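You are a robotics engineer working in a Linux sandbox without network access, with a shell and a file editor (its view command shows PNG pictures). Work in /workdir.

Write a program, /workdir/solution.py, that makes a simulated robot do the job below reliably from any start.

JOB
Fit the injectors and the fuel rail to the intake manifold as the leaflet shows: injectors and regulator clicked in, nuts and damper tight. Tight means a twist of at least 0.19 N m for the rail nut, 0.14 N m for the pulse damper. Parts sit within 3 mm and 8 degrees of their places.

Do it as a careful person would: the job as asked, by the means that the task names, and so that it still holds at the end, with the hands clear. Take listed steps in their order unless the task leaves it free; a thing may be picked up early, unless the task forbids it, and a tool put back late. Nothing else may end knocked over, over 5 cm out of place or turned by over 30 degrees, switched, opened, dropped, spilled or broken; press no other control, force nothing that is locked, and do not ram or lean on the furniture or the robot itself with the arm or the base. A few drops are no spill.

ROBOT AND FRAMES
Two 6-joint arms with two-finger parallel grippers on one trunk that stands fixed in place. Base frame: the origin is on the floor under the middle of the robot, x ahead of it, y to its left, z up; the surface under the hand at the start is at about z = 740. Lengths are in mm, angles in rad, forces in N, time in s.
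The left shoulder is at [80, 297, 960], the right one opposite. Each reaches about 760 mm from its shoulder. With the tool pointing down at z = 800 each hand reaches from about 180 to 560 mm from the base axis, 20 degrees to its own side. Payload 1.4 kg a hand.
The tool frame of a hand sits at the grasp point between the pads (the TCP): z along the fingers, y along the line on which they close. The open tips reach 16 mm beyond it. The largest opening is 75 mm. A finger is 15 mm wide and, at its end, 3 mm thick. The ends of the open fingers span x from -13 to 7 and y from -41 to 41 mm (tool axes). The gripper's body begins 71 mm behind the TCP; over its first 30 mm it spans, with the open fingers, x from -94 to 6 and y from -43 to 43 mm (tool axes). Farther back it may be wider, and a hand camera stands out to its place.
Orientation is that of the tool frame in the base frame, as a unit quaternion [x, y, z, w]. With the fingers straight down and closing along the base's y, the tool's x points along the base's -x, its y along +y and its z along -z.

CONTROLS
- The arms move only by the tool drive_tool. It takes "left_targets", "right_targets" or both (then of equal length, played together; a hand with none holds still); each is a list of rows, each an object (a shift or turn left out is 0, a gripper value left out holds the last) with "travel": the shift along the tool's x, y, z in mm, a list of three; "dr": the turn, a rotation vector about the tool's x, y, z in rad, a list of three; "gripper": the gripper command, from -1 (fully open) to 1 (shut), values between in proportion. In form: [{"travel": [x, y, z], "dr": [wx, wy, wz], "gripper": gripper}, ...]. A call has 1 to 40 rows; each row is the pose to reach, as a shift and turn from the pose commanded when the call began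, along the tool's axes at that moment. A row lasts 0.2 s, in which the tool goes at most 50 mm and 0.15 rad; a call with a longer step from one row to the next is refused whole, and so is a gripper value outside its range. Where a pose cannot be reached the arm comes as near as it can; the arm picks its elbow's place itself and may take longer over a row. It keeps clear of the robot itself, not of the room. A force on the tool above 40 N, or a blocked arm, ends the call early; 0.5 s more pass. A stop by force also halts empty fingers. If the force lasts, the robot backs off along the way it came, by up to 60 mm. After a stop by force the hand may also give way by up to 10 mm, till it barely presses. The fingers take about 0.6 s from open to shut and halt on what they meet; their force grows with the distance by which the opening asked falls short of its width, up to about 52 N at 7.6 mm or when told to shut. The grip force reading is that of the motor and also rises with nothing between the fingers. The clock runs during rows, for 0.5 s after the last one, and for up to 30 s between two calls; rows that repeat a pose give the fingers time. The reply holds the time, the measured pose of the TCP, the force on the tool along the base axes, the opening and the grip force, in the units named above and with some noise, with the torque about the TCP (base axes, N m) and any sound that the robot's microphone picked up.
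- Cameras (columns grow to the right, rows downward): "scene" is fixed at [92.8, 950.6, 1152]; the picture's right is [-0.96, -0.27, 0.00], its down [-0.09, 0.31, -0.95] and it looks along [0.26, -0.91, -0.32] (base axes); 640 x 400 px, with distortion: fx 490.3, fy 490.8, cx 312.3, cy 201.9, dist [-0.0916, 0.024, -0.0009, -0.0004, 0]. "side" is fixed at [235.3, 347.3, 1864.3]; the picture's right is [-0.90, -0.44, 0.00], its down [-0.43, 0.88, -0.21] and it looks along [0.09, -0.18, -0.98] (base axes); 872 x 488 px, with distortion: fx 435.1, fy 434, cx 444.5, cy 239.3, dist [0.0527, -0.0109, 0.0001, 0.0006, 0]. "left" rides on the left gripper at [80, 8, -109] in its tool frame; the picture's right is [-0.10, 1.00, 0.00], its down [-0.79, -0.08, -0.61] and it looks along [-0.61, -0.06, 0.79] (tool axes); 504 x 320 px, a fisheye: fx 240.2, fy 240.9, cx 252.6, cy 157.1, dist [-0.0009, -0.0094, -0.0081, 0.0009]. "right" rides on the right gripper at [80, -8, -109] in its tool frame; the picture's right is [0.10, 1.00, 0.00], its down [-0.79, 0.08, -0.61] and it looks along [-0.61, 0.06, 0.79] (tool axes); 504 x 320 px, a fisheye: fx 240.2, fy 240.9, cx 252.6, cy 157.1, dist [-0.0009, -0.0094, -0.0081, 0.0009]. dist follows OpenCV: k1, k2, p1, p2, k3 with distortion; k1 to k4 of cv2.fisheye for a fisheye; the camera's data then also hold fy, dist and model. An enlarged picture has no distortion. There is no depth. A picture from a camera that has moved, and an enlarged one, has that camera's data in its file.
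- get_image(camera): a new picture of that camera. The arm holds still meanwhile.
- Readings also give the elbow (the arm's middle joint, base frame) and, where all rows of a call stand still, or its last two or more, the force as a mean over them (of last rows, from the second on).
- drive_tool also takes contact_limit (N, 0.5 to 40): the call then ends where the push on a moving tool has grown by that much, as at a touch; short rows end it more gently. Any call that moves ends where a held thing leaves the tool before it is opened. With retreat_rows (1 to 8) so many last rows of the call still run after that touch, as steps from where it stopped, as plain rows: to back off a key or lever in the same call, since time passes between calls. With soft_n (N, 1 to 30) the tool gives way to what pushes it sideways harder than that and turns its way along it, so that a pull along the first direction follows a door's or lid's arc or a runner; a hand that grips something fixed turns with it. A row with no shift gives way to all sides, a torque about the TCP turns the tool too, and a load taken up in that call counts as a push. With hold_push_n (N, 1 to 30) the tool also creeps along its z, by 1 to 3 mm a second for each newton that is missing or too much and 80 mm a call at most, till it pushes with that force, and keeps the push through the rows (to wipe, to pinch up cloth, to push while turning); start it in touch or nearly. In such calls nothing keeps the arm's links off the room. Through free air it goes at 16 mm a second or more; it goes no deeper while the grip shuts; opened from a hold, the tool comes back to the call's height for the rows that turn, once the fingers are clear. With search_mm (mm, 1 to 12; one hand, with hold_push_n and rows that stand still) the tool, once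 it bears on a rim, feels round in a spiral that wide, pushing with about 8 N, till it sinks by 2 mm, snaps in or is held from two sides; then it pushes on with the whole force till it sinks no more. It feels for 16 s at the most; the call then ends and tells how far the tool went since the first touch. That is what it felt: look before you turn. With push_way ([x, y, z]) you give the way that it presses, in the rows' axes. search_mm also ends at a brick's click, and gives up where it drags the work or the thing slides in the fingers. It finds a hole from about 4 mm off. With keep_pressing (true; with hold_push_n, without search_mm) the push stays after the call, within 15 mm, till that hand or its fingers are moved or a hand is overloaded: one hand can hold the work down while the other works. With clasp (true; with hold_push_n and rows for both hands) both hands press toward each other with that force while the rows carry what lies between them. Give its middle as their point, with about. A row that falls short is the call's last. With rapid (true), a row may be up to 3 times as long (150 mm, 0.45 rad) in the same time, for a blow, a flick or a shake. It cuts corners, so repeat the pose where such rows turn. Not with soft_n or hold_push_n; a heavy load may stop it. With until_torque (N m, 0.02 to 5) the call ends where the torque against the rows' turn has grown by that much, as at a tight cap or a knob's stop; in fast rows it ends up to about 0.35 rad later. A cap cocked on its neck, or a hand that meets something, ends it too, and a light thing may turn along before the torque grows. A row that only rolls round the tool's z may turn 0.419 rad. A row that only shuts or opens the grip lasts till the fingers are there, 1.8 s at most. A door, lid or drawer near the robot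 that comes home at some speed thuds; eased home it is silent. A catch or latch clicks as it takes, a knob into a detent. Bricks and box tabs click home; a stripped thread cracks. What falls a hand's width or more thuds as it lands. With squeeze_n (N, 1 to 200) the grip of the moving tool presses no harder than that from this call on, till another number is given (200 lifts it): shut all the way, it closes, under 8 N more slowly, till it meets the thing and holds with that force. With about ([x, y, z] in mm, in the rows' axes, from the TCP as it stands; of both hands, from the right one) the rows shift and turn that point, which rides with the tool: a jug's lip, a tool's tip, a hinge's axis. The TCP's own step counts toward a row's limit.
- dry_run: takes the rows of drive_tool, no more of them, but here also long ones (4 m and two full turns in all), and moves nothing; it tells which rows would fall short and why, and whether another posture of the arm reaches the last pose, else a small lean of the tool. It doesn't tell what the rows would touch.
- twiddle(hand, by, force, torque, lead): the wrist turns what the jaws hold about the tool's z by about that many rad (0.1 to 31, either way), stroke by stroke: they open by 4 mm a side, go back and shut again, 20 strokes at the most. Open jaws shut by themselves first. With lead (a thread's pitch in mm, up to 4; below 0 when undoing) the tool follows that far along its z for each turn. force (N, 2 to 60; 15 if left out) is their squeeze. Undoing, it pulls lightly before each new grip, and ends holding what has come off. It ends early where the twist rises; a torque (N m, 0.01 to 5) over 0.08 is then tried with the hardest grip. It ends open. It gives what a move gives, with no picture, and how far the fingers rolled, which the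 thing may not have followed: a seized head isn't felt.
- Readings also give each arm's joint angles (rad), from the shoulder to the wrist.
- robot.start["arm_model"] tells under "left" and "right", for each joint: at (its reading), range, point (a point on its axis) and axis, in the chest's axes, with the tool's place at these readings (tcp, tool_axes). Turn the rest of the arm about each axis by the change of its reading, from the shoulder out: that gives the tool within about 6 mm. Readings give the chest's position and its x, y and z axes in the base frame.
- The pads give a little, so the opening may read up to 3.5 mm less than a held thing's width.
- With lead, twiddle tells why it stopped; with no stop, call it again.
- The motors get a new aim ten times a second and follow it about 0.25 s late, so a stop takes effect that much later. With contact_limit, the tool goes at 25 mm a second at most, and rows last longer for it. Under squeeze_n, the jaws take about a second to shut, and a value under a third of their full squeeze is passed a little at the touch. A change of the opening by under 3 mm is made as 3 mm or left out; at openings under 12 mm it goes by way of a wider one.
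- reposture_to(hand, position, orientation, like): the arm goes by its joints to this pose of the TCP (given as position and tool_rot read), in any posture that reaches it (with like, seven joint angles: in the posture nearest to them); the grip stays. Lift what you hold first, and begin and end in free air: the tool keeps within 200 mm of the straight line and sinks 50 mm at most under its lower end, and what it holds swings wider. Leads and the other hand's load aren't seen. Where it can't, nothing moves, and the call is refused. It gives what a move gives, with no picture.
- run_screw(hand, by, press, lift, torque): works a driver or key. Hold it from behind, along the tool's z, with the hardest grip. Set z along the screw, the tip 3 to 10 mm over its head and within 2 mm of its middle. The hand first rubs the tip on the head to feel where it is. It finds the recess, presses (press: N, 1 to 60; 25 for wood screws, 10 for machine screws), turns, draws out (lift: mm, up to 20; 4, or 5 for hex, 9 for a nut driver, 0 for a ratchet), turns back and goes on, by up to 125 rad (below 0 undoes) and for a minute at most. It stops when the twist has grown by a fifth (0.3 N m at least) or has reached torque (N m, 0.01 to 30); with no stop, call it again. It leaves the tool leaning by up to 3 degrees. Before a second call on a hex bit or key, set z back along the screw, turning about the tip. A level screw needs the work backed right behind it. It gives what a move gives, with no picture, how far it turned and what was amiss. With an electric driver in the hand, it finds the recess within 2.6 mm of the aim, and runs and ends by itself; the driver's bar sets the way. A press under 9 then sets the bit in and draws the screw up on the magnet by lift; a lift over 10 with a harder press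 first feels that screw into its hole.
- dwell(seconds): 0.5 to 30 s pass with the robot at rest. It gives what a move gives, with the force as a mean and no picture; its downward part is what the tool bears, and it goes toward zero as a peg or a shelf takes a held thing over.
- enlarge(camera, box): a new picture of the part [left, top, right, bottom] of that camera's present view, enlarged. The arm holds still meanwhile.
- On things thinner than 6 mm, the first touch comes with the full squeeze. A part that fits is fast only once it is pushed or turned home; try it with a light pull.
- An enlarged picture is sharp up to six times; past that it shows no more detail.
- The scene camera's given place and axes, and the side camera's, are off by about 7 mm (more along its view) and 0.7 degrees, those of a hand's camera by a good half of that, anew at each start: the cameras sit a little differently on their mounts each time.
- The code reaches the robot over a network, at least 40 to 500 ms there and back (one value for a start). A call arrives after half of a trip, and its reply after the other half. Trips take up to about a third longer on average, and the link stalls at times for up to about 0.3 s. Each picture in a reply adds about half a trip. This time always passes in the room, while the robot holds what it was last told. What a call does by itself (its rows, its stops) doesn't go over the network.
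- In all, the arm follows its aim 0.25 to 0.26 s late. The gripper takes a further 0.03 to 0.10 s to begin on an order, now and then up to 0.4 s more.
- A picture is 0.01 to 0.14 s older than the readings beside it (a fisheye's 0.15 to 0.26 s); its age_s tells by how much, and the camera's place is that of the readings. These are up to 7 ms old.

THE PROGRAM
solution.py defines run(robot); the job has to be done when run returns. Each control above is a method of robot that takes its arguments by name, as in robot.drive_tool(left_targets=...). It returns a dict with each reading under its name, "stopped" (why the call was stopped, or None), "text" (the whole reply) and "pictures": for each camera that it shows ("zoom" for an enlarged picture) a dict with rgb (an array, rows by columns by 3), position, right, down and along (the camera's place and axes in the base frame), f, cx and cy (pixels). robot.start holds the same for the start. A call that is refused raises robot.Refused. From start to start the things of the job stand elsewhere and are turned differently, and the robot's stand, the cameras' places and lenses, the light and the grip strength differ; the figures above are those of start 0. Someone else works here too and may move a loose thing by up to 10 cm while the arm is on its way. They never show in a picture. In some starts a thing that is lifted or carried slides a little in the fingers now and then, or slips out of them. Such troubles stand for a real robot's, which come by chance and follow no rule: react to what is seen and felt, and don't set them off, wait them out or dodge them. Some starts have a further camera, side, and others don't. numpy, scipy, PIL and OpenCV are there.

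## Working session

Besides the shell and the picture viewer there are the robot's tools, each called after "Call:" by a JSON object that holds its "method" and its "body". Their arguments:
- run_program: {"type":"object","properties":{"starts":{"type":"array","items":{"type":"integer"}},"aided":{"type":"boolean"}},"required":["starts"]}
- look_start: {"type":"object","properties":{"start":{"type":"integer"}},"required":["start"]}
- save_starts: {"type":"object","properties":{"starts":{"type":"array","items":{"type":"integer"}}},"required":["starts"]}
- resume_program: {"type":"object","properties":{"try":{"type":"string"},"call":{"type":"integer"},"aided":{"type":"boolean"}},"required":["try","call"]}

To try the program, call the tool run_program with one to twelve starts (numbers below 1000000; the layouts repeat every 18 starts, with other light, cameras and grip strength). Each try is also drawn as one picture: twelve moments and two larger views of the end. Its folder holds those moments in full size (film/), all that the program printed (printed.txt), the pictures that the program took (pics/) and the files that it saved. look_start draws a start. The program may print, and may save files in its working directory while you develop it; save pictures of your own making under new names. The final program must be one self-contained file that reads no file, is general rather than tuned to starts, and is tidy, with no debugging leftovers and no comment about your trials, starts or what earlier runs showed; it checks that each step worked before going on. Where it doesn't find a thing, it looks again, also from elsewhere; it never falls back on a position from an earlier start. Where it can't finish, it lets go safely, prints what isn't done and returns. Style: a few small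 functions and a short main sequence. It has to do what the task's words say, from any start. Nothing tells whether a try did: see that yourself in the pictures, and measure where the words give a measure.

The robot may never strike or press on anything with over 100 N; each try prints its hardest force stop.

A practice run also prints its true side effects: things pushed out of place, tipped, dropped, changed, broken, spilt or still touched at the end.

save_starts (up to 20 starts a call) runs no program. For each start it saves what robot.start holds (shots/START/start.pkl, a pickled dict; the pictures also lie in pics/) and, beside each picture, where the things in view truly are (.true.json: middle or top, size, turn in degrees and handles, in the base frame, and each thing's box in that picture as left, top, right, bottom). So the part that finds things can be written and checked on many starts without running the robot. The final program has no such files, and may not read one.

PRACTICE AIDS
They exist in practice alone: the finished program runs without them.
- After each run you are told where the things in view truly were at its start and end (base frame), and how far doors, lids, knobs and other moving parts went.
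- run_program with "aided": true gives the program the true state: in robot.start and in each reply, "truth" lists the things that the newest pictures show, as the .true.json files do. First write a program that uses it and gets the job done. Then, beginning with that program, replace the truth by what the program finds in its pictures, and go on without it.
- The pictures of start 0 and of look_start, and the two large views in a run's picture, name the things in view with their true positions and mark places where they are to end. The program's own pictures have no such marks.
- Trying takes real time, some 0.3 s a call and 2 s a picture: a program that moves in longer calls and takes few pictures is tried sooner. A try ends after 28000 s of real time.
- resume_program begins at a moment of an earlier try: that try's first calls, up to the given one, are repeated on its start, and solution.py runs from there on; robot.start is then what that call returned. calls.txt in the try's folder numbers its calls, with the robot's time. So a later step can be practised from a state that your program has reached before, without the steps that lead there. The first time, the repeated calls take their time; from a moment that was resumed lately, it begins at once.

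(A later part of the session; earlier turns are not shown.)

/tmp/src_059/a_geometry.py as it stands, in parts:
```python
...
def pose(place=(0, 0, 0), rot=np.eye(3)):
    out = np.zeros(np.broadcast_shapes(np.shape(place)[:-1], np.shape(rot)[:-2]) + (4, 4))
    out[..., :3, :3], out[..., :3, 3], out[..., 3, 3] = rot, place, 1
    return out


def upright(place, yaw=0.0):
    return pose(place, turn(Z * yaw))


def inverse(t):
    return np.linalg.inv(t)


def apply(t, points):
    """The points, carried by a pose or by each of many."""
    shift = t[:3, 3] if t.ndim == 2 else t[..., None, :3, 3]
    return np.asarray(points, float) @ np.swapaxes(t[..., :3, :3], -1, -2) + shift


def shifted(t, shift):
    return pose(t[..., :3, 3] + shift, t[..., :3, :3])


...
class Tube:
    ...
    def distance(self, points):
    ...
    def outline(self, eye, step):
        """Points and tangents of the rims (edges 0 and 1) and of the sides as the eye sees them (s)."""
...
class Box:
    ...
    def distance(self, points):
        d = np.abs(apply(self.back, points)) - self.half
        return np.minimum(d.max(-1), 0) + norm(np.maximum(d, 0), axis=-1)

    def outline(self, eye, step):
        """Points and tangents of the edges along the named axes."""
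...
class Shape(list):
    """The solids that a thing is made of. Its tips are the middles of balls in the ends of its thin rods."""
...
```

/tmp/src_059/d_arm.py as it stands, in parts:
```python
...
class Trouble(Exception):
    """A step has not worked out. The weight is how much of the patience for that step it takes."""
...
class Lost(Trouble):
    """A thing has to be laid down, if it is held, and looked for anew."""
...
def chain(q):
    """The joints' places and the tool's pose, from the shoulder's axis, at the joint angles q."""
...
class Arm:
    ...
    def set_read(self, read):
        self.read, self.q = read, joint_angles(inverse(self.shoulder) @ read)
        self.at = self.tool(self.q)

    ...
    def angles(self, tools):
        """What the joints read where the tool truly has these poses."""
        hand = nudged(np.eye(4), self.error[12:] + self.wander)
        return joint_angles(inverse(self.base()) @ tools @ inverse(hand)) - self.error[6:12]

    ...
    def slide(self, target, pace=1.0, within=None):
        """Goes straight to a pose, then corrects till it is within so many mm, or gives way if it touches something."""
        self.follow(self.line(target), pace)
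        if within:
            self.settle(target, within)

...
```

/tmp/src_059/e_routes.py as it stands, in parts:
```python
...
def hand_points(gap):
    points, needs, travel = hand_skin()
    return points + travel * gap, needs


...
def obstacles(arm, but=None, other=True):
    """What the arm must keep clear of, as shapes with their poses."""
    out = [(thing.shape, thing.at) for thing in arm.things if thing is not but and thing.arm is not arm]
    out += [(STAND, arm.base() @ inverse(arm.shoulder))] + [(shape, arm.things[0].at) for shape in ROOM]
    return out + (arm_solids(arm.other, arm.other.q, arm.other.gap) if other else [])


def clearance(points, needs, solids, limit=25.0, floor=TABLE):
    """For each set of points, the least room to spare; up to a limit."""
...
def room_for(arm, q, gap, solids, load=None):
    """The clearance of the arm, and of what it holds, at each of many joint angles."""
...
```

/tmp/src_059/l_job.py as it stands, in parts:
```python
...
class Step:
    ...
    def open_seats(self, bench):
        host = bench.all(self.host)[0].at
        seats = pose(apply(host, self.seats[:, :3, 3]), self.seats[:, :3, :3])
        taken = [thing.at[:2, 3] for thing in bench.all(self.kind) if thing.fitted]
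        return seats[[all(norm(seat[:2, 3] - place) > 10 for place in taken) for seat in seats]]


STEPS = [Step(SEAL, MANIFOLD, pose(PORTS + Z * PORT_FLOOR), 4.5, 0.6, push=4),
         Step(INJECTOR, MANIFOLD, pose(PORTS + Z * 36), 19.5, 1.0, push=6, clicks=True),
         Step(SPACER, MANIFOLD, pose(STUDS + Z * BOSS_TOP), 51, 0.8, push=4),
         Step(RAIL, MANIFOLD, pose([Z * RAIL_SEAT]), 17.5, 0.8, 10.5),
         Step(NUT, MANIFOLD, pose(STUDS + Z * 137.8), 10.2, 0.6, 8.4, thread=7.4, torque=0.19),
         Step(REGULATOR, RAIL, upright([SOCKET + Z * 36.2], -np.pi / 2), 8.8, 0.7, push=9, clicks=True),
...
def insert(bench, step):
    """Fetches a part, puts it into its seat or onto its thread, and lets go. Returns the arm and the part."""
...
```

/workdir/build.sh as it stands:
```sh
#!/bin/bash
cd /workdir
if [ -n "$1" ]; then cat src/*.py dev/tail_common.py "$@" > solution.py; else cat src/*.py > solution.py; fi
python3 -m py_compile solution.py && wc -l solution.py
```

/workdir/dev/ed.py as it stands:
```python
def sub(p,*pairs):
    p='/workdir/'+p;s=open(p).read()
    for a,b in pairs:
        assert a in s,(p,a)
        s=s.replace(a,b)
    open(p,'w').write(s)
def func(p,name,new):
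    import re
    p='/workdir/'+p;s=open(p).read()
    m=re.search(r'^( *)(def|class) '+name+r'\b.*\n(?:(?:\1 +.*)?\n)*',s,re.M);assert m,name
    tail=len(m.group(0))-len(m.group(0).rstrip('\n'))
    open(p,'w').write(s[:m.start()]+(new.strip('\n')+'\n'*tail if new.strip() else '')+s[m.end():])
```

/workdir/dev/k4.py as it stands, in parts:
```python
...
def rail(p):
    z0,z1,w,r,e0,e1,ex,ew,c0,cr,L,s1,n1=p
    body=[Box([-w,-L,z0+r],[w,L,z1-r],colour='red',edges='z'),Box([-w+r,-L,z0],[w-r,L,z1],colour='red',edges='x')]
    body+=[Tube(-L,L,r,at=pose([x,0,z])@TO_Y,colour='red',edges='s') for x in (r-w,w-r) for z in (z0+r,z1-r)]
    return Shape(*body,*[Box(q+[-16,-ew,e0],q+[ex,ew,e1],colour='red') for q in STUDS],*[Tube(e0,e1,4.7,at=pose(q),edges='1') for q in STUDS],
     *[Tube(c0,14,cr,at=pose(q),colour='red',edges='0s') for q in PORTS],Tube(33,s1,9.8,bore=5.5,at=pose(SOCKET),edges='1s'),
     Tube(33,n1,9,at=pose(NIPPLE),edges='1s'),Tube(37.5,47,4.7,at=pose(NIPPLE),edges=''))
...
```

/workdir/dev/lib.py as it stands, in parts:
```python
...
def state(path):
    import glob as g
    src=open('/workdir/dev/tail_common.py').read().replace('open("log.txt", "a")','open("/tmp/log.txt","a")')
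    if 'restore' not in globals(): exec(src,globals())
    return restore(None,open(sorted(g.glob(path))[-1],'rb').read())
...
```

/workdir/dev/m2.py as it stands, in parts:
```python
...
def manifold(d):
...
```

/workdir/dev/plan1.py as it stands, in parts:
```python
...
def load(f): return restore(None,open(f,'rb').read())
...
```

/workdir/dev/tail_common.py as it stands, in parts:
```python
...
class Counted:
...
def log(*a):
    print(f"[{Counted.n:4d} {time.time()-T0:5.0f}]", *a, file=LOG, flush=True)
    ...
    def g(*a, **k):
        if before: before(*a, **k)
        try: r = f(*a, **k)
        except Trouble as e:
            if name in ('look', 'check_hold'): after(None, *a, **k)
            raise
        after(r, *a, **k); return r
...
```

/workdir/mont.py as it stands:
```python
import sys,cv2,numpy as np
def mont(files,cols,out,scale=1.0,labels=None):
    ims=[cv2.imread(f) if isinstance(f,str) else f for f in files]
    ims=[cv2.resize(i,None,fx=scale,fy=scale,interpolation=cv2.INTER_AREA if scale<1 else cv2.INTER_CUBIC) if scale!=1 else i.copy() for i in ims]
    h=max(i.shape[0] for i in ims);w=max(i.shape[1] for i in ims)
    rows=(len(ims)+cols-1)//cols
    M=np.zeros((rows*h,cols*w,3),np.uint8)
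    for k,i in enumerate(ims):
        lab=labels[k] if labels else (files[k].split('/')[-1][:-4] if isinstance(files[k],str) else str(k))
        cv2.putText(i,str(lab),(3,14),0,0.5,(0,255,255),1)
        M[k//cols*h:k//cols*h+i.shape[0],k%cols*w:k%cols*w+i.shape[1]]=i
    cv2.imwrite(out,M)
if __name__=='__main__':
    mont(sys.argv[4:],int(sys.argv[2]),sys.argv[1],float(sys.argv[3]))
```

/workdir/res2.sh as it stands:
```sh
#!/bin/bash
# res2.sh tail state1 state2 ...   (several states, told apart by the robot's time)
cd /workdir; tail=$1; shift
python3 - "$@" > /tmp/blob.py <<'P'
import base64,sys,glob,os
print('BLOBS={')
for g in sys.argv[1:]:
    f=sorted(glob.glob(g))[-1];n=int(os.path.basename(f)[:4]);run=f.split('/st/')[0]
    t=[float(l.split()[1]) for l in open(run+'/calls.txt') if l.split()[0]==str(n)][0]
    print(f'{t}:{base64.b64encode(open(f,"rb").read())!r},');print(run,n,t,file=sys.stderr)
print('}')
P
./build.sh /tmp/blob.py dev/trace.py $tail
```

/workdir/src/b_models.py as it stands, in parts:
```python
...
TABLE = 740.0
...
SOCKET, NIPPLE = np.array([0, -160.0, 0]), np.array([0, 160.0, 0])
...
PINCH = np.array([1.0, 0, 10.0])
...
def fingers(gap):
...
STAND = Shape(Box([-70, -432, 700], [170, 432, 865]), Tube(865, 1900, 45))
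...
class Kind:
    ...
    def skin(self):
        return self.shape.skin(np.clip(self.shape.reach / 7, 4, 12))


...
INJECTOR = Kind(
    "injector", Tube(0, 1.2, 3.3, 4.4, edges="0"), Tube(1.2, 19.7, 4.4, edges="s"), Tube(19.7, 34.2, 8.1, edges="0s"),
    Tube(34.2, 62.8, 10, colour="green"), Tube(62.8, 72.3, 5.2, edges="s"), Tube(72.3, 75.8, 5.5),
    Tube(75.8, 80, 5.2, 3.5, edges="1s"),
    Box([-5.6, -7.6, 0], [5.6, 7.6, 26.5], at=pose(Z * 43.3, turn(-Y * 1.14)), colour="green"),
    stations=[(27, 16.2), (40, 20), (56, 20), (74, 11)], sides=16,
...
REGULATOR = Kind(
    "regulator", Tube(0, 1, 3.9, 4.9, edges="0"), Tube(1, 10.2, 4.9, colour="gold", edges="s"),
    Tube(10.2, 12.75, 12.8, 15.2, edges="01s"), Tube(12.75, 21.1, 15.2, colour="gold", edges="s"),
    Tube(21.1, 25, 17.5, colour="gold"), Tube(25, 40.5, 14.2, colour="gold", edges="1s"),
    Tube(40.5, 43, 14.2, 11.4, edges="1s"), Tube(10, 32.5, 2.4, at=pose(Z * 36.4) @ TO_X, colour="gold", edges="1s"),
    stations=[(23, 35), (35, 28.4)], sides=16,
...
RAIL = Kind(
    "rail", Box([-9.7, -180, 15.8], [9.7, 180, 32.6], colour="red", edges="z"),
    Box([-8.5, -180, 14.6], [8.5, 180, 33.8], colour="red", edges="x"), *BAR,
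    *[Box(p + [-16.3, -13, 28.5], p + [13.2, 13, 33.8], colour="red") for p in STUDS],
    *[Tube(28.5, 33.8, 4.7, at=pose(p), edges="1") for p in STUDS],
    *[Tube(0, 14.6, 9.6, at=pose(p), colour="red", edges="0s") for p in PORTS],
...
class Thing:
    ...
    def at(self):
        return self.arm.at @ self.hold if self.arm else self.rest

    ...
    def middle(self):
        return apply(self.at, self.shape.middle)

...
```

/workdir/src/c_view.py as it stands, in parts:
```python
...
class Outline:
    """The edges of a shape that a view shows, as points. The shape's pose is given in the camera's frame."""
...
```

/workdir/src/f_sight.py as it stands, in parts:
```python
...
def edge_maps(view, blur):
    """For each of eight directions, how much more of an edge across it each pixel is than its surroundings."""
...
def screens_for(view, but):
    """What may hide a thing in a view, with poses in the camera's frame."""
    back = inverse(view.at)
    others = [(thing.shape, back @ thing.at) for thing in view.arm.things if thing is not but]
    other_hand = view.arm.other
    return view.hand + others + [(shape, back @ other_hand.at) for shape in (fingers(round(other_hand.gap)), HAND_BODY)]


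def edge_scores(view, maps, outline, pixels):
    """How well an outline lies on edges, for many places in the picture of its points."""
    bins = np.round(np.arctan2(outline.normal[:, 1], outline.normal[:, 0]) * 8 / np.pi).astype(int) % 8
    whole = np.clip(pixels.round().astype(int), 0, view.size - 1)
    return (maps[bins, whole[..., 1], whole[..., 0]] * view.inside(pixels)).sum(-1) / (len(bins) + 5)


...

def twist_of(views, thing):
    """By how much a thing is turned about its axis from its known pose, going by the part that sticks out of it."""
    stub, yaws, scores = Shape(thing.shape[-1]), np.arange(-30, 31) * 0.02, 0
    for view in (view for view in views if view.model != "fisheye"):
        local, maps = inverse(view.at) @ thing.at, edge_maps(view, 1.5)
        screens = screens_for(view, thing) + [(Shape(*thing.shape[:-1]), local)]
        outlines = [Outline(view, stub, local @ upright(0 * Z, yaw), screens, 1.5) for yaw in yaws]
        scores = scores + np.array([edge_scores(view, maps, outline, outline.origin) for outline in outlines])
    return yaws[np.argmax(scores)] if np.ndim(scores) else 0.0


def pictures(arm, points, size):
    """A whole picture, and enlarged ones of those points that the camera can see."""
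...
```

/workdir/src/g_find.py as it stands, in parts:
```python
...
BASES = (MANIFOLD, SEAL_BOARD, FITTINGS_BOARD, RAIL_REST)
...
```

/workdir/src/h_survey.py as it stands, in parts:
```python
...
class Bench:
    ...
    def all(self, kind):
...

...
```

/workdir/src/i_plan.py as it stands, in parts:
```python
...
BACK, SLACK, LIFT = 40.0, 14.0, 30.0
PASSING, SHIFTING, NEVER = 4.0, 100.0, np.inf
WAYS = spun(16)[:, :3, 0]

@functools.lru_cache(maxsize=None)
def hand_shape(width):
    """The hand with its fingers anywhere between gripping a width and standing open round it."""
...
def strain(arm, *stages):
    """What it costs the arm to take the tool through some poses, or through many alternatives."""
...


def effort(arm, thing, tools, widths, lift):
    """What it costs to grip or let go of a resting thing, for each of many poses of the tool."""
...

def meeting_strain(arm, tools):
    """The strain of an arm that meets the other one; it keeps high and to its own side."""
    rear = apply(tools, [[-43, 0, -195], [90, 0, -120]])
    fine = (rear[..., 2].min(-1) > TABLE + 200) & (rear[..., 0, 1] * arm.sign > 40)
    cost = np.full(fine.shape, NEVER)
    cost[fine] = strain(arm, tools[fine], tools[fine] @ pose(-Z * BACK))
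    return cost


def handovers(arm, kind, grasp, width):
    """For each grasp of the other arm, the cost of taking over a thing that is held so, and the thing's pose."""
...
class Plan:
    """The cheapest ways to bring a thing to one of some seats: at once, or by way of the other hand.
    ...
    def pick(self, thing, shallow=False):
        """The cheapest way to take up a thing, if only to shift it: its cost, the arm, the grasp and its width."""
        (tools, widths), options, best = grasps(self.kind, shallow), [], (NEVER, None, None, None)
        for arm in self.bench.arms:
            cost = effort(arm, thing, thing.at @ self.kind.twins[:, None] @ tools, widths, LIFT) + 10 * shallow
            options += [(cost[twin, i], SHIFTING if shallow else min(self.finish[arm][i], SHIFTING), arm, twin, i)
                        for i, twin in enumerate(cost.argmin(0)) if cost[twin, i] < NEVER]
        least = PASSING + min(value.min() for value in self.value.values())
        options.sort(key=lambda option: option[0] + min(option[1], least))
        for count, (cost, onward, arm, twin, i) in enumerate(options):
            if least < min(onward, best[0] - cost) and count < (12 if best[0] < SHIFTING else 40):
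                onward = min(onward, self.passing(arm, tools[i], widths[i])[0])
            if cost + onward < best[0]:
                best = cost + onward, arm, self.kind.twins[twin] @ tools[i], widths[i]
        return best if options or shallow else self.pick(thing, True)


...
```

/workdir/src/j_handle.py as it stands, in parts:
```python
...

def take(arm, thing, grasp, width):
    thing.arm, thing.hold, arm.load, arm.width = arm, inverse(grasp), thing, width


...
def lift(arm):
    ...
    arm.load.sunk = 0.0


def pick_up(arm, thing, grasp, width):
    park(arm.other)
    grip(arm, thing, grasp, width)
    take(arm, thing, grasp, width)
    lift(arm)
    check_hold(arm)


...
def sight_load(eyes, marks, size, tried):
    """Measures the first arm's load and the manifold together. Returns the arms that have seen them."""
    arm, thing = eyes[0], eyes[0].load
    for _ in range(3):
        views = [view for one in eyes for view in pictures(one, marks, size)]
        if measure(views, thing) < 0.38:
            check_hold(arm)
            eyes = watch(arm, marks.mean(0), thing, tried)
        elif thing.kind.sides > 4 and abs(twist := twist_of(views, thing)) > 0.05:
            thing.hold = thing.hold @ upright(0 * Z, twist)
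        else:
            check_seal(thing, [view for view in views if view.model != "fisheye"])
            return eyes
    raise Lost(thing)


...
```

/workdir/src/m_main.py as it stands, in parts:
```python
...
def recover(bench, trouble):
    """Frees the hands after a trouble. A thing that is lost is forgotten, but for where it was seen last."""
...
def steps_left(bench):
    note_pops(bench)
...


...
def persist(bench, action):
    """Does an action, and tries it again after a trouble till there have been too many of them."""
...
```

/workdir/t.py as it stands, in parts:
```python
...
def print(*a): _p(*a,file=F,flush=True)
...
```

View /tmp/m.png

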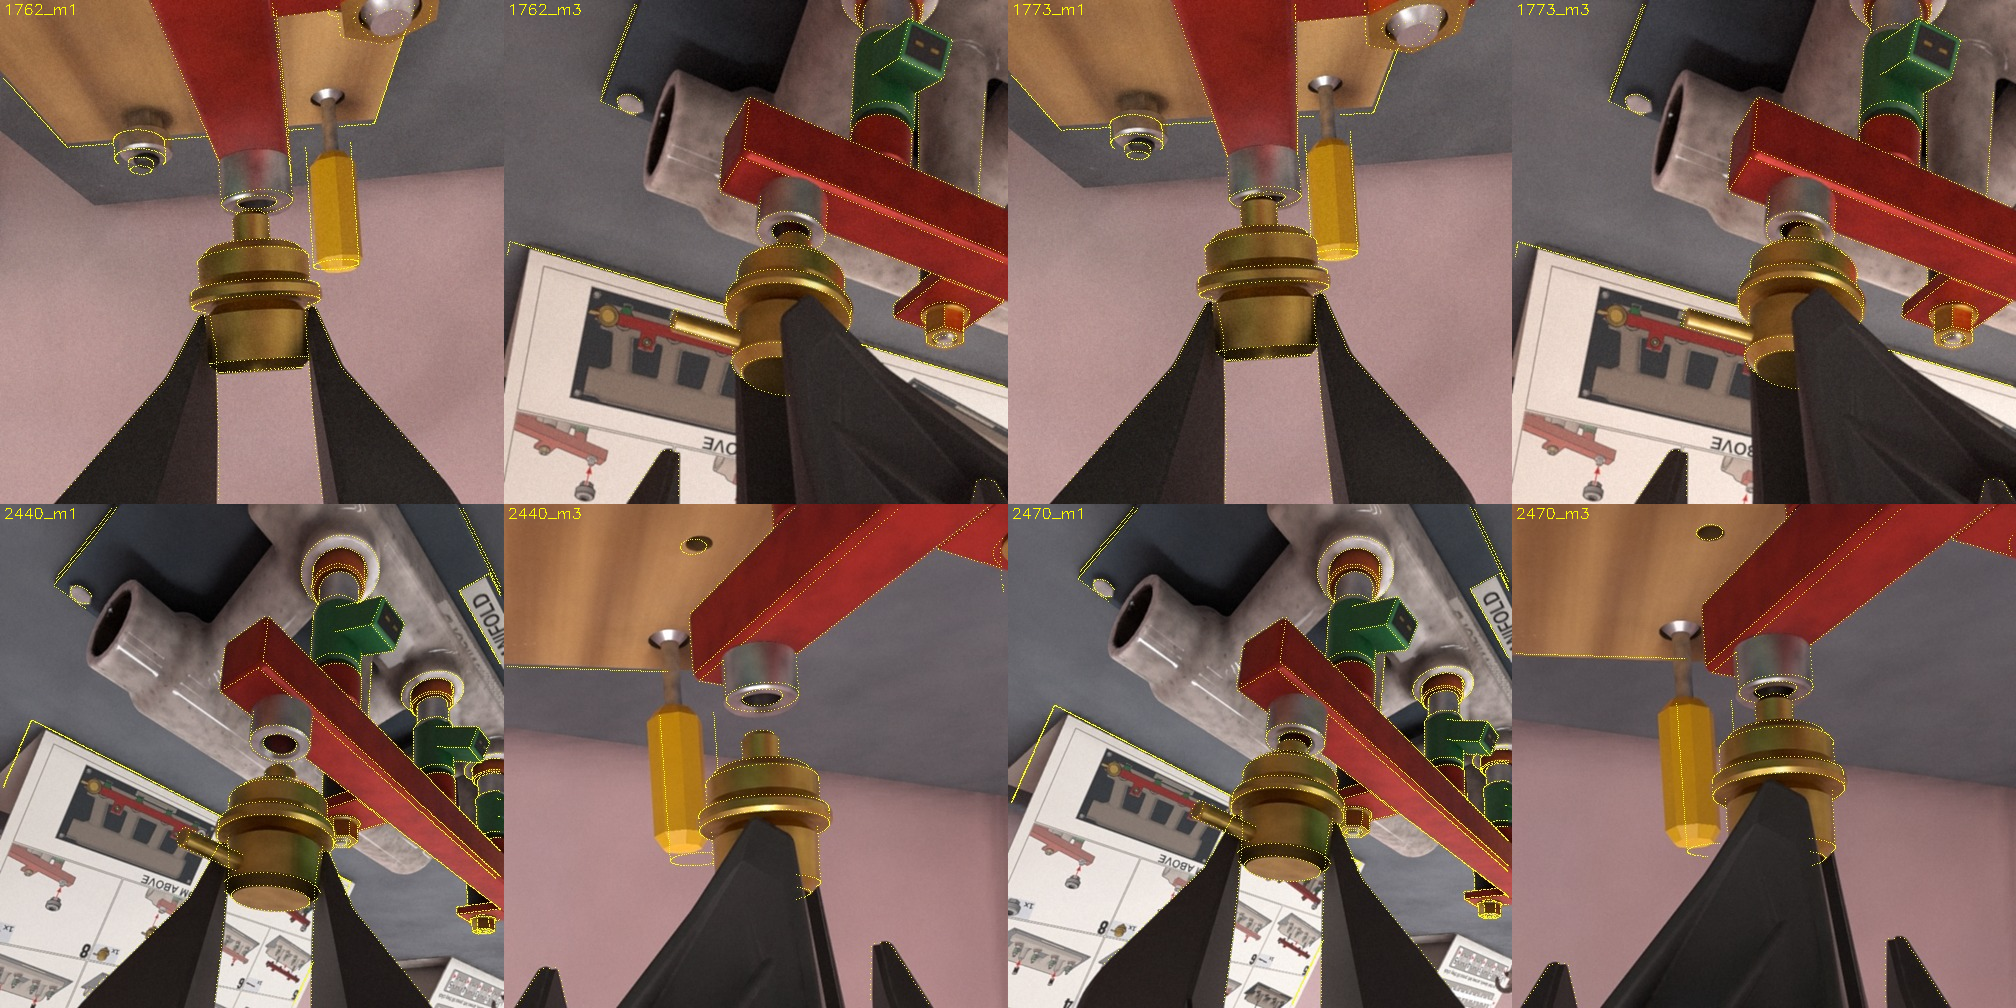

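```bash
cd /workdir && python3 - <<'E'
import sys;sys.path.insert(0,'dev')
from ed import *
func('src/f_sight.py','twist_of','''
def twist_of(views, thing):
    """By how much a thing is turned about its axis from its known pose, going by the part that sticks out of it."""
    stub, yaws = Shape(thing.shape[-1]), np.sinh(np.linspace(-1.86, 1.86, 131))
    scores = -0.12 * np.minimum(np.abs(yaws), 1.3)
    for view in (view for view in views if view.model != "fisheye"):
        local, maps = inverse(view.at) @ thing.at, edge_maps(view, 1.5)
        screens = screens_for(view, thing) + [(Shape(*thing.shape[:-1]), local)]
        outlines = [Outline(view, stub, local @ upright(0 * Z, yaw), screens, 1.5) for yaw in yaws]
        scores += [edge_scores(view, maps, outline, outline.origin) for outline in outlines]
    return yaws[scores.argmax()]
''')
func('src/i_plan.py','meeting_strain','''
def meeting_strain(arm, tools):
    """The strain of an arm that meets the other one; it keeps high, to its own side and off the stand."""
    rear = apply(tools, [[-43, 0, -195], [90, 0, -120], [-126, 0, -205 - BACK]])
    fine = (rear[..., :2, 2].min(-1) > TABLE + 200) & (rear[..., 0, 1] * arm.sign > 40)
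    fine[fine] = STAND.distance(rear[fine, 2], 40) >= 40
    cost = np.full(fine.shape, NEVER)
    cost[fine] = strain(arm, tools[fine], tools[fine] @ pose(-Z * BACK))
    return cost
''')
sub('src/i_plan.py',('''@functools.lru_cache(maxsize=None)
def meeting_poses''','''def picking(arm, thing, tools, widths):
    """The effort of taking up a thing; more where something else would be between the fingers with it."""
    cost = effort(arm, thing, tools, widths, LIFT)
    if (live := cost < NEVER).any():
        cost[live] += 15 * (room_for(arm, arm.angles(tools[live]), 0, obstacles(arm, thing, False)) < -1)
    return cost


@functools.lru_cache(maxsize=None)
def meeting_poses'''),
('cost = effort(arm, thing, thing.at @ self.kind.twins[:, None] @ tools, widths, LIFT) + 10 * shallow','cost = picking(arm, thing, thing.at @ self.kind.twins[:, None] @ tools, widths) + 10 * shallow'))
sub('src/j_handle.py',('''def pick_up(''','''def draw_out(arm):
    """Moves the load a little aside if something overhangs it."""
    asides = shifted(arm.at, np.r_[[0 * Z], 8 * WAYS] + 2 * Z)
    paths = arm.angles(shifted(asides[:, None], np.outer([3, 8, 14, 20], Z))).reshape(-1, 6)
    room = room_for(arm, paths, arm.gap, obstacles(arm), arm.load).reshape(len(asides), -1).min(1)
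    if room[0] < min(0, room.max() - 2) and not arm.load.sunk:
        arm.slide(asides[room.argmax()], 0.4)


def pick_up('''),('''    take(arm, thing, grasp, width)
    lift(arm)''','''    take(arm, thing, grasp, width)
    draw_out(arm)
    lift(arm)'''))
E
cat > /tmp/a.py <<'E'
exec(open('dev/lib.py').read())
import time
b=state('runs/060_start79/st/1713_trouble.pkl');arm=b.arms[0];T=arm.at@pose(Z*BACK);print(apply(T,[[-43, 0, -195], [90, 0, -120], [-126, 0, -205 - BACK]]),meeting_strain(arm,T[None]))
pts,needs=hand_points(arm.gap);P=apply(T,pts);d=STAND.distance(P)-needs;print(pts[d.argmin()],d.min(),chain(arm.angles(T))[0]+arm.shoulder[:3,3])
for f,kind,y in(('runs/060_start81/st/0848_injector.pkl',INJECTOR,253),(sorted(glob.glob('runs/048_start48/st/*survey*'))[-1],REGULATOR,-178)):
    b=state(f);t=min(b.all(kind),key=lambda t:abs(t.middle[1]-b.manifold.at[1,3]-y))
    seats=STEPS[1].open_seats(b) if kind is INJECTOR else upright([b.manifold.at[:3,3]+SOCKET+Z*139],-np.pi/2)
    plan=Plan(b,t,seats,40);c,arm,g,w=plan.pick(t);print(c,arm.side,apply(g,PINCH).round(),np.arccos(-g[2,2]),w)
    arm.set_read(arm.shoulder@chain(arm.angles(t.at@g))[1]);take(arm,t,g,w);arm.gap=w
    arm.slide=lambda T,p:print('slide',T[:3,3]-arm.at[:3,3]);draw_out(arm)
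E
OMP_NUM_THREADS=1 python3 /tmp/a.py
```

```text
[[ 100.33   51.36  993.77]
 [ 235.08   99.51 1047.03]
 [  13.55   22.29  961.94]] [inf]
[-126.    9. -205.] -6.347666499504939 [[  69.91  259.61 1223.12]
 [ 109.9    96.74 1034.76]
 [ 123.21   42.5   986.67]]
6.961364414331431 left [ 0.  0. 27.] 1.1999999999999997 16.2
slide [0. 8. 2.]
102.98134321976877 right [ 0.  0. 35.] 1.7999999999999998 28.4
slide [ 7.39 -3.06  2.  ]
```

```bash
cd /workdir && cat > /tmp/a.py <<'E'
exec(open('dev/lib.py').read())
b=state('runs/060_start81/st/0848_injector.pkl');t=min(b.all(INJECTOR),key=lambda t:abs(t.middle[1]-b.manifold.at[1,3]-253))
plan=Plan(b,t,STEPS[1].open_seats(b),40);c,arm,g,w=plan.pick(t);rail=b.all(RAIL)[0];T=t.at@g
for gap in (0,8,16): print(gap,room_for(arm,arm.angles(T)[None],gap,[(rail.shape,rail.at)]))
P=apply(inverse(T)@rail.at,RAIL.shape.skin(2));P=P[(P[:,2]>-70)&(abs(P[:,1])<12)&(P[:,0]>-90)]
for x in range(-90,10,10):
    s=P[(P[:,0]>=x)&(P[:,0]<x+10)]
    if len(s): print(x,s[:,1].min().round(),s[:,1].max().round(),s[:,2].min().round(),s[:,2].max().round())
print(fingers(16).distance(P).min(),fingers(0).distance(P).min())
E
OMP_NUM_THREADS=1 python3 /tmp/a.py
```

```text
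0 [3.16]
8 [2.89]
16 [2.62]
-90 -12.0 -2.0 14.0 37.0
-80 -12.0 1.0 10.0 46.0
-70 -12.0 4.0 -6.0 46.0
-60 -12.0 9.0 -9.0 42.0
-50 -12.0 11.0 -11.0 23.0
-40 -11.0 12.0 -4.0 20.0
-30 -8.0 12.0 -5.0 17.0
3.1833873040744383 3.1610501993045945
```

```bash
cd /workdir && python3 - <<'E'
import sys;sys.path.insert(0,'dev')
from ed import *
func('src/i_plan.py','picking','''
def picking(arm, thing, tools, widths):
    """The effort of taking up a thing; more where another one might get between the fingers with it."""
    cost = effort(arm, thing, tools, widths, LIFT)
    others = [(other.shape, other.at) for other in arm.things if other is not thing and other.kind not in BASES]
    room = clearance(apply(tools[cost < NEVER], hand_points(0)[0]), 0.0, others, floor=-np.inf)
    cost[cost < NEVER] += 2 * np.clip(10 - room, 0, 8)
    return cost
''')
E
cat > /tmp/a.py <<'E'
exec(open('dev/lib.py').read())
b=state('runs/060_start81/st/0848_injector.pkl');t=min(b.all(INJECTOR),key=lambda t:abs(t.middle[1]-b.manifold.at[1,3]-253))
plan=Plan(b,t,STEPS[1].open_seats(b),40);c,arm,g,w=plan.pick(t);print(c,arm.side,apply(g,PINCH).round(),np.arccos(-g[2,2]),w)
print(picking(b.arms[1],t,pose(np.array([[2000.,0,0]])),np.array([10.])))
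E
OMP_NUM_THREADS=1 python3 /tmp/a.py
cat > dev/x.py <<'E'
def body(b):
    n=Counted.n
    try:
        if n==1023: recover(b,Trouble('x'))
        if n==1304: recover(b,Lost(b.all(RAIL)[0]))
        for _ in range(4 if n==428 else 1): persist(b,fit_next)
    except Trouble as t: log('GAVE UP',t);print('GAVE UP',t)
    log('LEFT',[s.kind.name for s in steps_left(b)])
E
./res2.sh dev/x.py 'runs/060_start76/st/1023_trouble*' 'runs/060_start81/st/1304_trouble*' 'runs/060_start74/st/0428_seal*'
```

```text
11.823448267620485 left [ 0.  0. 74.] 1.5000000000000002 11.0
[inf]
2572 solution.py
runs/060_start76 1023 1353.1
runs/060_start81 1304 2033.8
runs/060_start74 428 619.2
```

```bash
cd /workdir; ls; wc -l src/*.py solution.py; cat dev/x.py; cat res2.sh; tail -30 solution.py | cut -c1-200
```

```text
__pycache__
base.py
build.sh
dev
kin.py
mont.py
pics
res.sh
res2.sh
runs
shots
solution.py
src
start0
t.py
   251 src/a_geometry.py
   163 src/b_models.py
   140 src/c_view.py
   216 src/d_arm.py
   166 src/e_routes.py
   160 src/f_sight.py
   198 src/g_find.py
   260 src/h_survey.py
   236 src/i_plan.py
   244 src/j_handle.py
    74 src/k_screw.py
   172 src/l_job.py
   107 src/m_main.py
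  2572 solution.py
  4959 total
def body(b):
    n=Counted.n
    try:
        if n==1023: recover(b,Trouble('x'))
        if n==1304: recover(b,Lost(b.all(RAIL)[0]))
        for _ in range(4 if n==428 else 1): persist(b,fit_next)
    except Trouble as t: log('GAVE UP',t);print('GAVE UP',t)
    log('LEFT',[s.kind.name for s in steps_left(b)])
#!/bin/bash
# res2.sh tail state1 state2 ...   (several states, told apart by the robot's time)
cd /workdir; tail=$1; shift
python3 - "$@" > /tmp/blob.py <<'P'
import base64,sys,glob,os
print('BLOBS={')
for g in sys.argv[1:]:
    f=sorted(glob.glob(g))[-1];n=int(os.path.basename(f)[:4]);run=f.split('/st/')[0]
    t=[float(l.split()[1]) for l in open(run+'/calls.txt') if l.split()[0]==str(n)][0]
    print(f'{t}:{base64.b64encode(open(f,"rb").read())!r},');print(run,n,t,file=sys.stderr)
print('}')
P
./build.sh /tmp/blob.py dev/trace.py $tail
LAST=[None]
traced('close_view',lambda r,*a:r and LAST.__setitem__(0,r))
traced('inspect',_insp)
traced('find_large',lambda r,v,k:log('large',k.name,f'{r[0]:.2f}',r[1] is not None and rel(B[0],r[1])))
traced('find_leaflet',lambda r,v,k:log('large leaflet',f'{r[0]:.2f}',r[1] is not None and rel(B[0],r[1])))
def _sv(r,b):
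    log('SURVEY',{k.name:len(b.all(k)) for k in [*PARTS,*LARGE] if len(b.all(k))!=PARTS.get(k,1)},b.manifold.at[:3,3],usage());save(b,'survey')
traced('survey',_sv)
def _rc(b,t): log('TROUBLE',t,''.join(f' <{f.name}' for f in traceback.extract_tb(t.__traceback__)[::-1] if f.name!='g'));save(b,'trouble')
traced('recover',lambda r,*a:log('recovered',r),_rc)
traced('look_for',lambda *a:0,lambda b,k,n=None:log('LOOK_FOR',k.name,n))
traced('put_away',lambda *a:0,lambda b,a:log('PUT_AWAY',a.side))
traced('set_down',lambda *a:0,lambda a,p:log('SET_DOWN',a.side,rel(B[0],p)))
traced('press_flat',lambda *a:0,lambda a,p,o:log('PRESS_FLAT',a.side))
traced('twist_of',lambda r,*a:abs(r)>.05 and log('  TWIST',r))
traced('start_thread',lambda r,a:log('  thread',r,near(a.load)))
traced('line_up',lambda r,arm,*a:save(B[0],'lined'))
traced('best_shove',lambda r,a,t:log('SHOVE',t.middle,r[0],r[2],a.load and 'with load'))
_shove=shove
def shove(a,t):
    try: _shove(a,t)
    finally: st(a,'shoved')
def body(b):
    n=Counted.n
    try:
        if n==1023: recover(b,Trouble('x'))
        if n==1304: recover(b,Lost(b.all(RAIL)[0]))
        for _ in range(4 if n==428 else 1): persist(b,fit_next)
    except Trouble as t: log('GAVE UP',t);print('GAVE UP',t)
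    log('LEFT',[s.kind.name for s in steps_left(b)])
```

Call:
{"method": "resume_program", "body": {"try": "runs/060_start74", "call": 428, "aided": true}}

```text
start 74: the program ran to its end; ended at 2372 s after 1003 calls; force stops 1, the hardest at 40 N; side effects: none; picture: runs/061_start74/film.png
truly, at the start (base frame, mm): injector seal middle [490.0, 398.0, 772.0], turned -90.0 degrees; injector seal middle [514.0, 366.0, 772.0], turned -90.0 degrees; injector seal middle [490.0, 334.0, 772.0], turned -90.0 degrees; injector seal middle [514.0, 302.0, 772.0], turned -90.0 degrees; rail spacer middle [492.0, -224.0, 783.0], turned -90.0 degrees; rail spacer middle [492.0, -274.0, 783.0], turned -90.0 degrees; fuel rail middle [451.0, 80.0, 777.0], turned -95.0 degrees; fuel injector middle [666.0, 481.0, 749.0], turned 76.0 degrees; fuel injector middle [802.0, 445.0, 749.0], turned -67.0 degrees; fuel injector middle [528.0, 233.0, 760.0], turned 72.0 degrees; fuel injector middle [427.0, 424.0, 749.0], turned -8.0 degrees; rail nut middle [552.0, -224.0, 771.0], turned -90.0 degrees; rail nut middle [552.0, -274.0, 771.0], turned -90.0 degrees; pressure regulator middle [413.0, -177.0, 758.0], turned -179.0 degrees; pulse damper middle [522.0, -317.0, 781.0], turned -90.0 degrees; fittings board middle [567.0, -269.0, 753.0], turned -90.0 degrees
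truly, at the end (base frame, mm): injector seal middle [488.0, -84.0, 746.0], turned 10.0 degrees; injector seal middle [575.0, -82.0, 789.0], turned -120.0 degrees; injector seal middle [575.0, 94.0, 789.0], turned -45.0 degrees; injector seal middle [575.0, 182.0, 789.0], turned -87.0 degrees; rail spacer middle [492.0, -224.0, 783.0], turned -90.0 degrees; rail spacer middle [492.0, -274.0, 783.0], turned -90.0 degrees; fuel rail middle [450.0, 80.0, 777.0], turned -96.0 degrees; fuel injector middle [566.0, 94.0, 816.0], turned -89.0 degrees; fuel injector middle [566.0, -82.0, 816.0], turned -89.0 degrees; fuel injector middle [399.0, -373.0, 749.0], turned 166.0 degrees; fuel injector middle [566.0, 182.0, 816.0], turned -87.0 degrees; rail nut middle [552.0, -224.0, 771.0], turned -90.0 degrees; rail nut middle [552.0, -274.0, 771.0], turned -90.0 degrees; pressure regulator middle [413.0, -177.0, 758.0], turned -179.0 degrees; pulse damper middle [522.0, -317.0, 781.0], turned -90.0 degrees; rail rest middle [436.0, 82.0, 754.0], turned -96.0 degrees
Trouble: the injector has been shifted.
Trouble: the injector has been shifted.
Trouble: the injector is not where it was.
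Trouble: the left arm falls short.
Trouble: the injector is not where it was.
Trouble: no further injector is to be found.
Trouble: the injector is not where it was.
Trouble: the right arm was stopped on its way.
Trouble: the seal has left its port.
Trouble: the seal is not where it was.
Trouble: the seal cannot be brought to its place as it lies.
Trouble: the seal is not where it was.
GAVE UP the seal is not where it was
```

Call:
{"method": "resume_program", "body": {"try": "runs/060_start76", "call": 1023, "aided": true}}

```text
start 76: the program ran to its end; ended at 1520 s after 128 calls; force stops 0; side effects: none; picture: runs/062_start76/film.png
truly, at the start (base frame, mm): injector seal middle [390.0, 298.0, 772.0], turned -90.0 degrees; injector seal middle [414.0, 266.0, 772.0], turned -90.0 degrees; injector seal middle [390.0, 234.0, 772.0], turned -90.0 degrees; injector seal middle [414.0, 202.0, 772.0], turned -90.0 degrees; rail spacer middle [373.0, -301.0, 783.0], turned -90.0 degrees; rail spacer middle [373.0, -351.0, 783.0], turned -90.0 degrees; fuel rail middle [381.0, -31.0, 777.0], turned -92.0 degrees; fuel injector middle [519.0, 142.0, 755.0], turned -32.0 degrees; fuel injector middle [429.0, 426.0, 749.0], turned 141.0 degrees; fuel injector middle [316.0, 235.0, 749.0], turned -1.0 degrees; fuel injector middle [542.0, 391.0, 749.0], turned 132.0 degrees; rail nut middle [433.0, -301.0, 771.0], turned -90.0 degrees; rail nut middle [433.0, -351.0, 771.0], turned -90.0 degrees; pressure regulator middle [483.0, -472.0, 758.0], turned -4.0 degrees; pulse damper middle [402.0, -394.0, 781.0], turned -90.0 degrees; yellow nut driver middle [517.0, -388.0, 808.0], turned -90.0 degrees
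truly, at the end (base frame, mm): injector seal middle [475.0, 82.0, 789.0], turned 49.0 degrees; injector seal middle [475.0, -182.0, 789.0], turned -60.0 degrees; injector seal middle [475.0, -6.0, 789.0], turned -162.0 degrees; injector seal middle [475.0, -94.0, 789.0], turned -79.0 degrees; rail spacer middle [501.0, -138.0, 855.0], turned -43.0 degrees; rail spacer middle [501.0, 38.0, 855.0], turned -1.0 degrees; fuel rail middle [489.0, -50.0, 867.0], turned -90.0 degrees; fuel injector middle [466.0, -182.0, 816.0], turned -91.0 degrees; fuel injector middle [466.0, 82.0, 816.0], turned -91.0 degrees; fuel injector middle [466.0, -94.0, 816.0], turned -90.0 degrees; fuel injector middle [466.0, -6.0, 816.0], turned -89.0 degrees; rail nut middle [433.0, -301.0, 771.0], turned -90.0 degrees; rail nut middle [433.0, -351.0, 771.0], turned -90.0 degrees; pressure regulator middle [483.0, -472.0, 758.0], turned -4.0 degrees; pulse damper middle [402.0, -394.0, 781.0], turned -90.0 degrees; rail rest middle [357.0, -31.0, 754.0], turned -91.0 degrees
```

Call:
{"method": "resume_program", "body": {"try": "runs/060_start81", "call": 1304, "aided": true}}

```text
start 81: the program ran to its end; ended at 2248 s after 159 calls; force stops 0; side effects: none; picture: runs/063_start81/film.png
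truly, at the start (base frame, mm): injector seal middle [503.0, 348.0, 772.0], turned -101.0 degrees; injector seal middle [520.0, 312.0, 772.0], turned -101.0 degrees; injector seal middle [491.0, 286.0, 772.0], turned -101.0 degrees; injector seal middle [508.0, 249.0, 772.0], turned -101.0 degrees; rail spacer middle [402.0, -336.0, 783.0], turned -109.0 degrees; rail spacer middle [386.0, -383.0, 783.0], turned -109.0 degrees; fuel rail middle [356.0, -8.0, 763.0], turned 81.0 degrees; fuel injector middle [383.0, 202.0, 749.0], turned -158.0 degrees; fuel injector middle [511.0, -37.0, 777.0], turned -89.0 degrees; fuel injector middle [576.0, 137.0, 755.0], turned 48.0 degrees; fuel injector middle [392.0, 345.0, 749.0], turned -158.0 degrees; rail nut middle [459.0, -356.0, 771.0], turned -109.0 degrees; rail nut middle [442.0, -403.0, 771.0], turned -109.0 degrees; pressure regulator middle [639.0, -348.0, 758.0], turned -7.0 degrees; pulse damper middle [400.0, -434.0, 781.0], turned -109.0 degrees; rail rest middle [334.0, 31.0, 754.0], turned -97.0 degrees
truly, at the end (base frame, mm): injector seal middle [475.0, 82.0, 789.0], turned -127.0 degrees; injector seal middle [475.0, -182.0, 789.0], turned -119.0 degrees; injector seal middle [475.0, -6.0, 789.0], turned -153.0 degrees; injector seal middle [475.0, -94.0, 789.0], turned -129.0 degrees; rail spacer middle [501.0, -138.0, 855.0], turned -141.0 degrees; rail spacer middle [501.0, 38.0, 855.0], turned 8.0 degrees; fuel rail middle [489.0, -50.0, 868.0], turned -90.0 degrees; fuel injector middle [466.0, -94.0, 816.0], turned -88.0 degrees; fuel injector middle [467.0, 83.0, 817.0], turned -98.0 degrees; fuel injector middle [467.0, -9.0, 817.0], turned -70.0 degrees; fuel injector middle [466.0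, -182.0, 816.0], turned -89.0 degrees; rail nut middle [459.0, -356.0, 771.0], turned -109.0 degrees; rail nut middle [442.0, -403.0, 771.0], turned -109.0 degrees; pressure regulator middle [639.0, -348.0, 758.0], turned -7.0 degrees; pulse damper middle [400.0, -434.0, 781.0], turned -109.0 degrees; rail rest middle [334.0, 31.0, 754.0], turned -97.0 degrees
```

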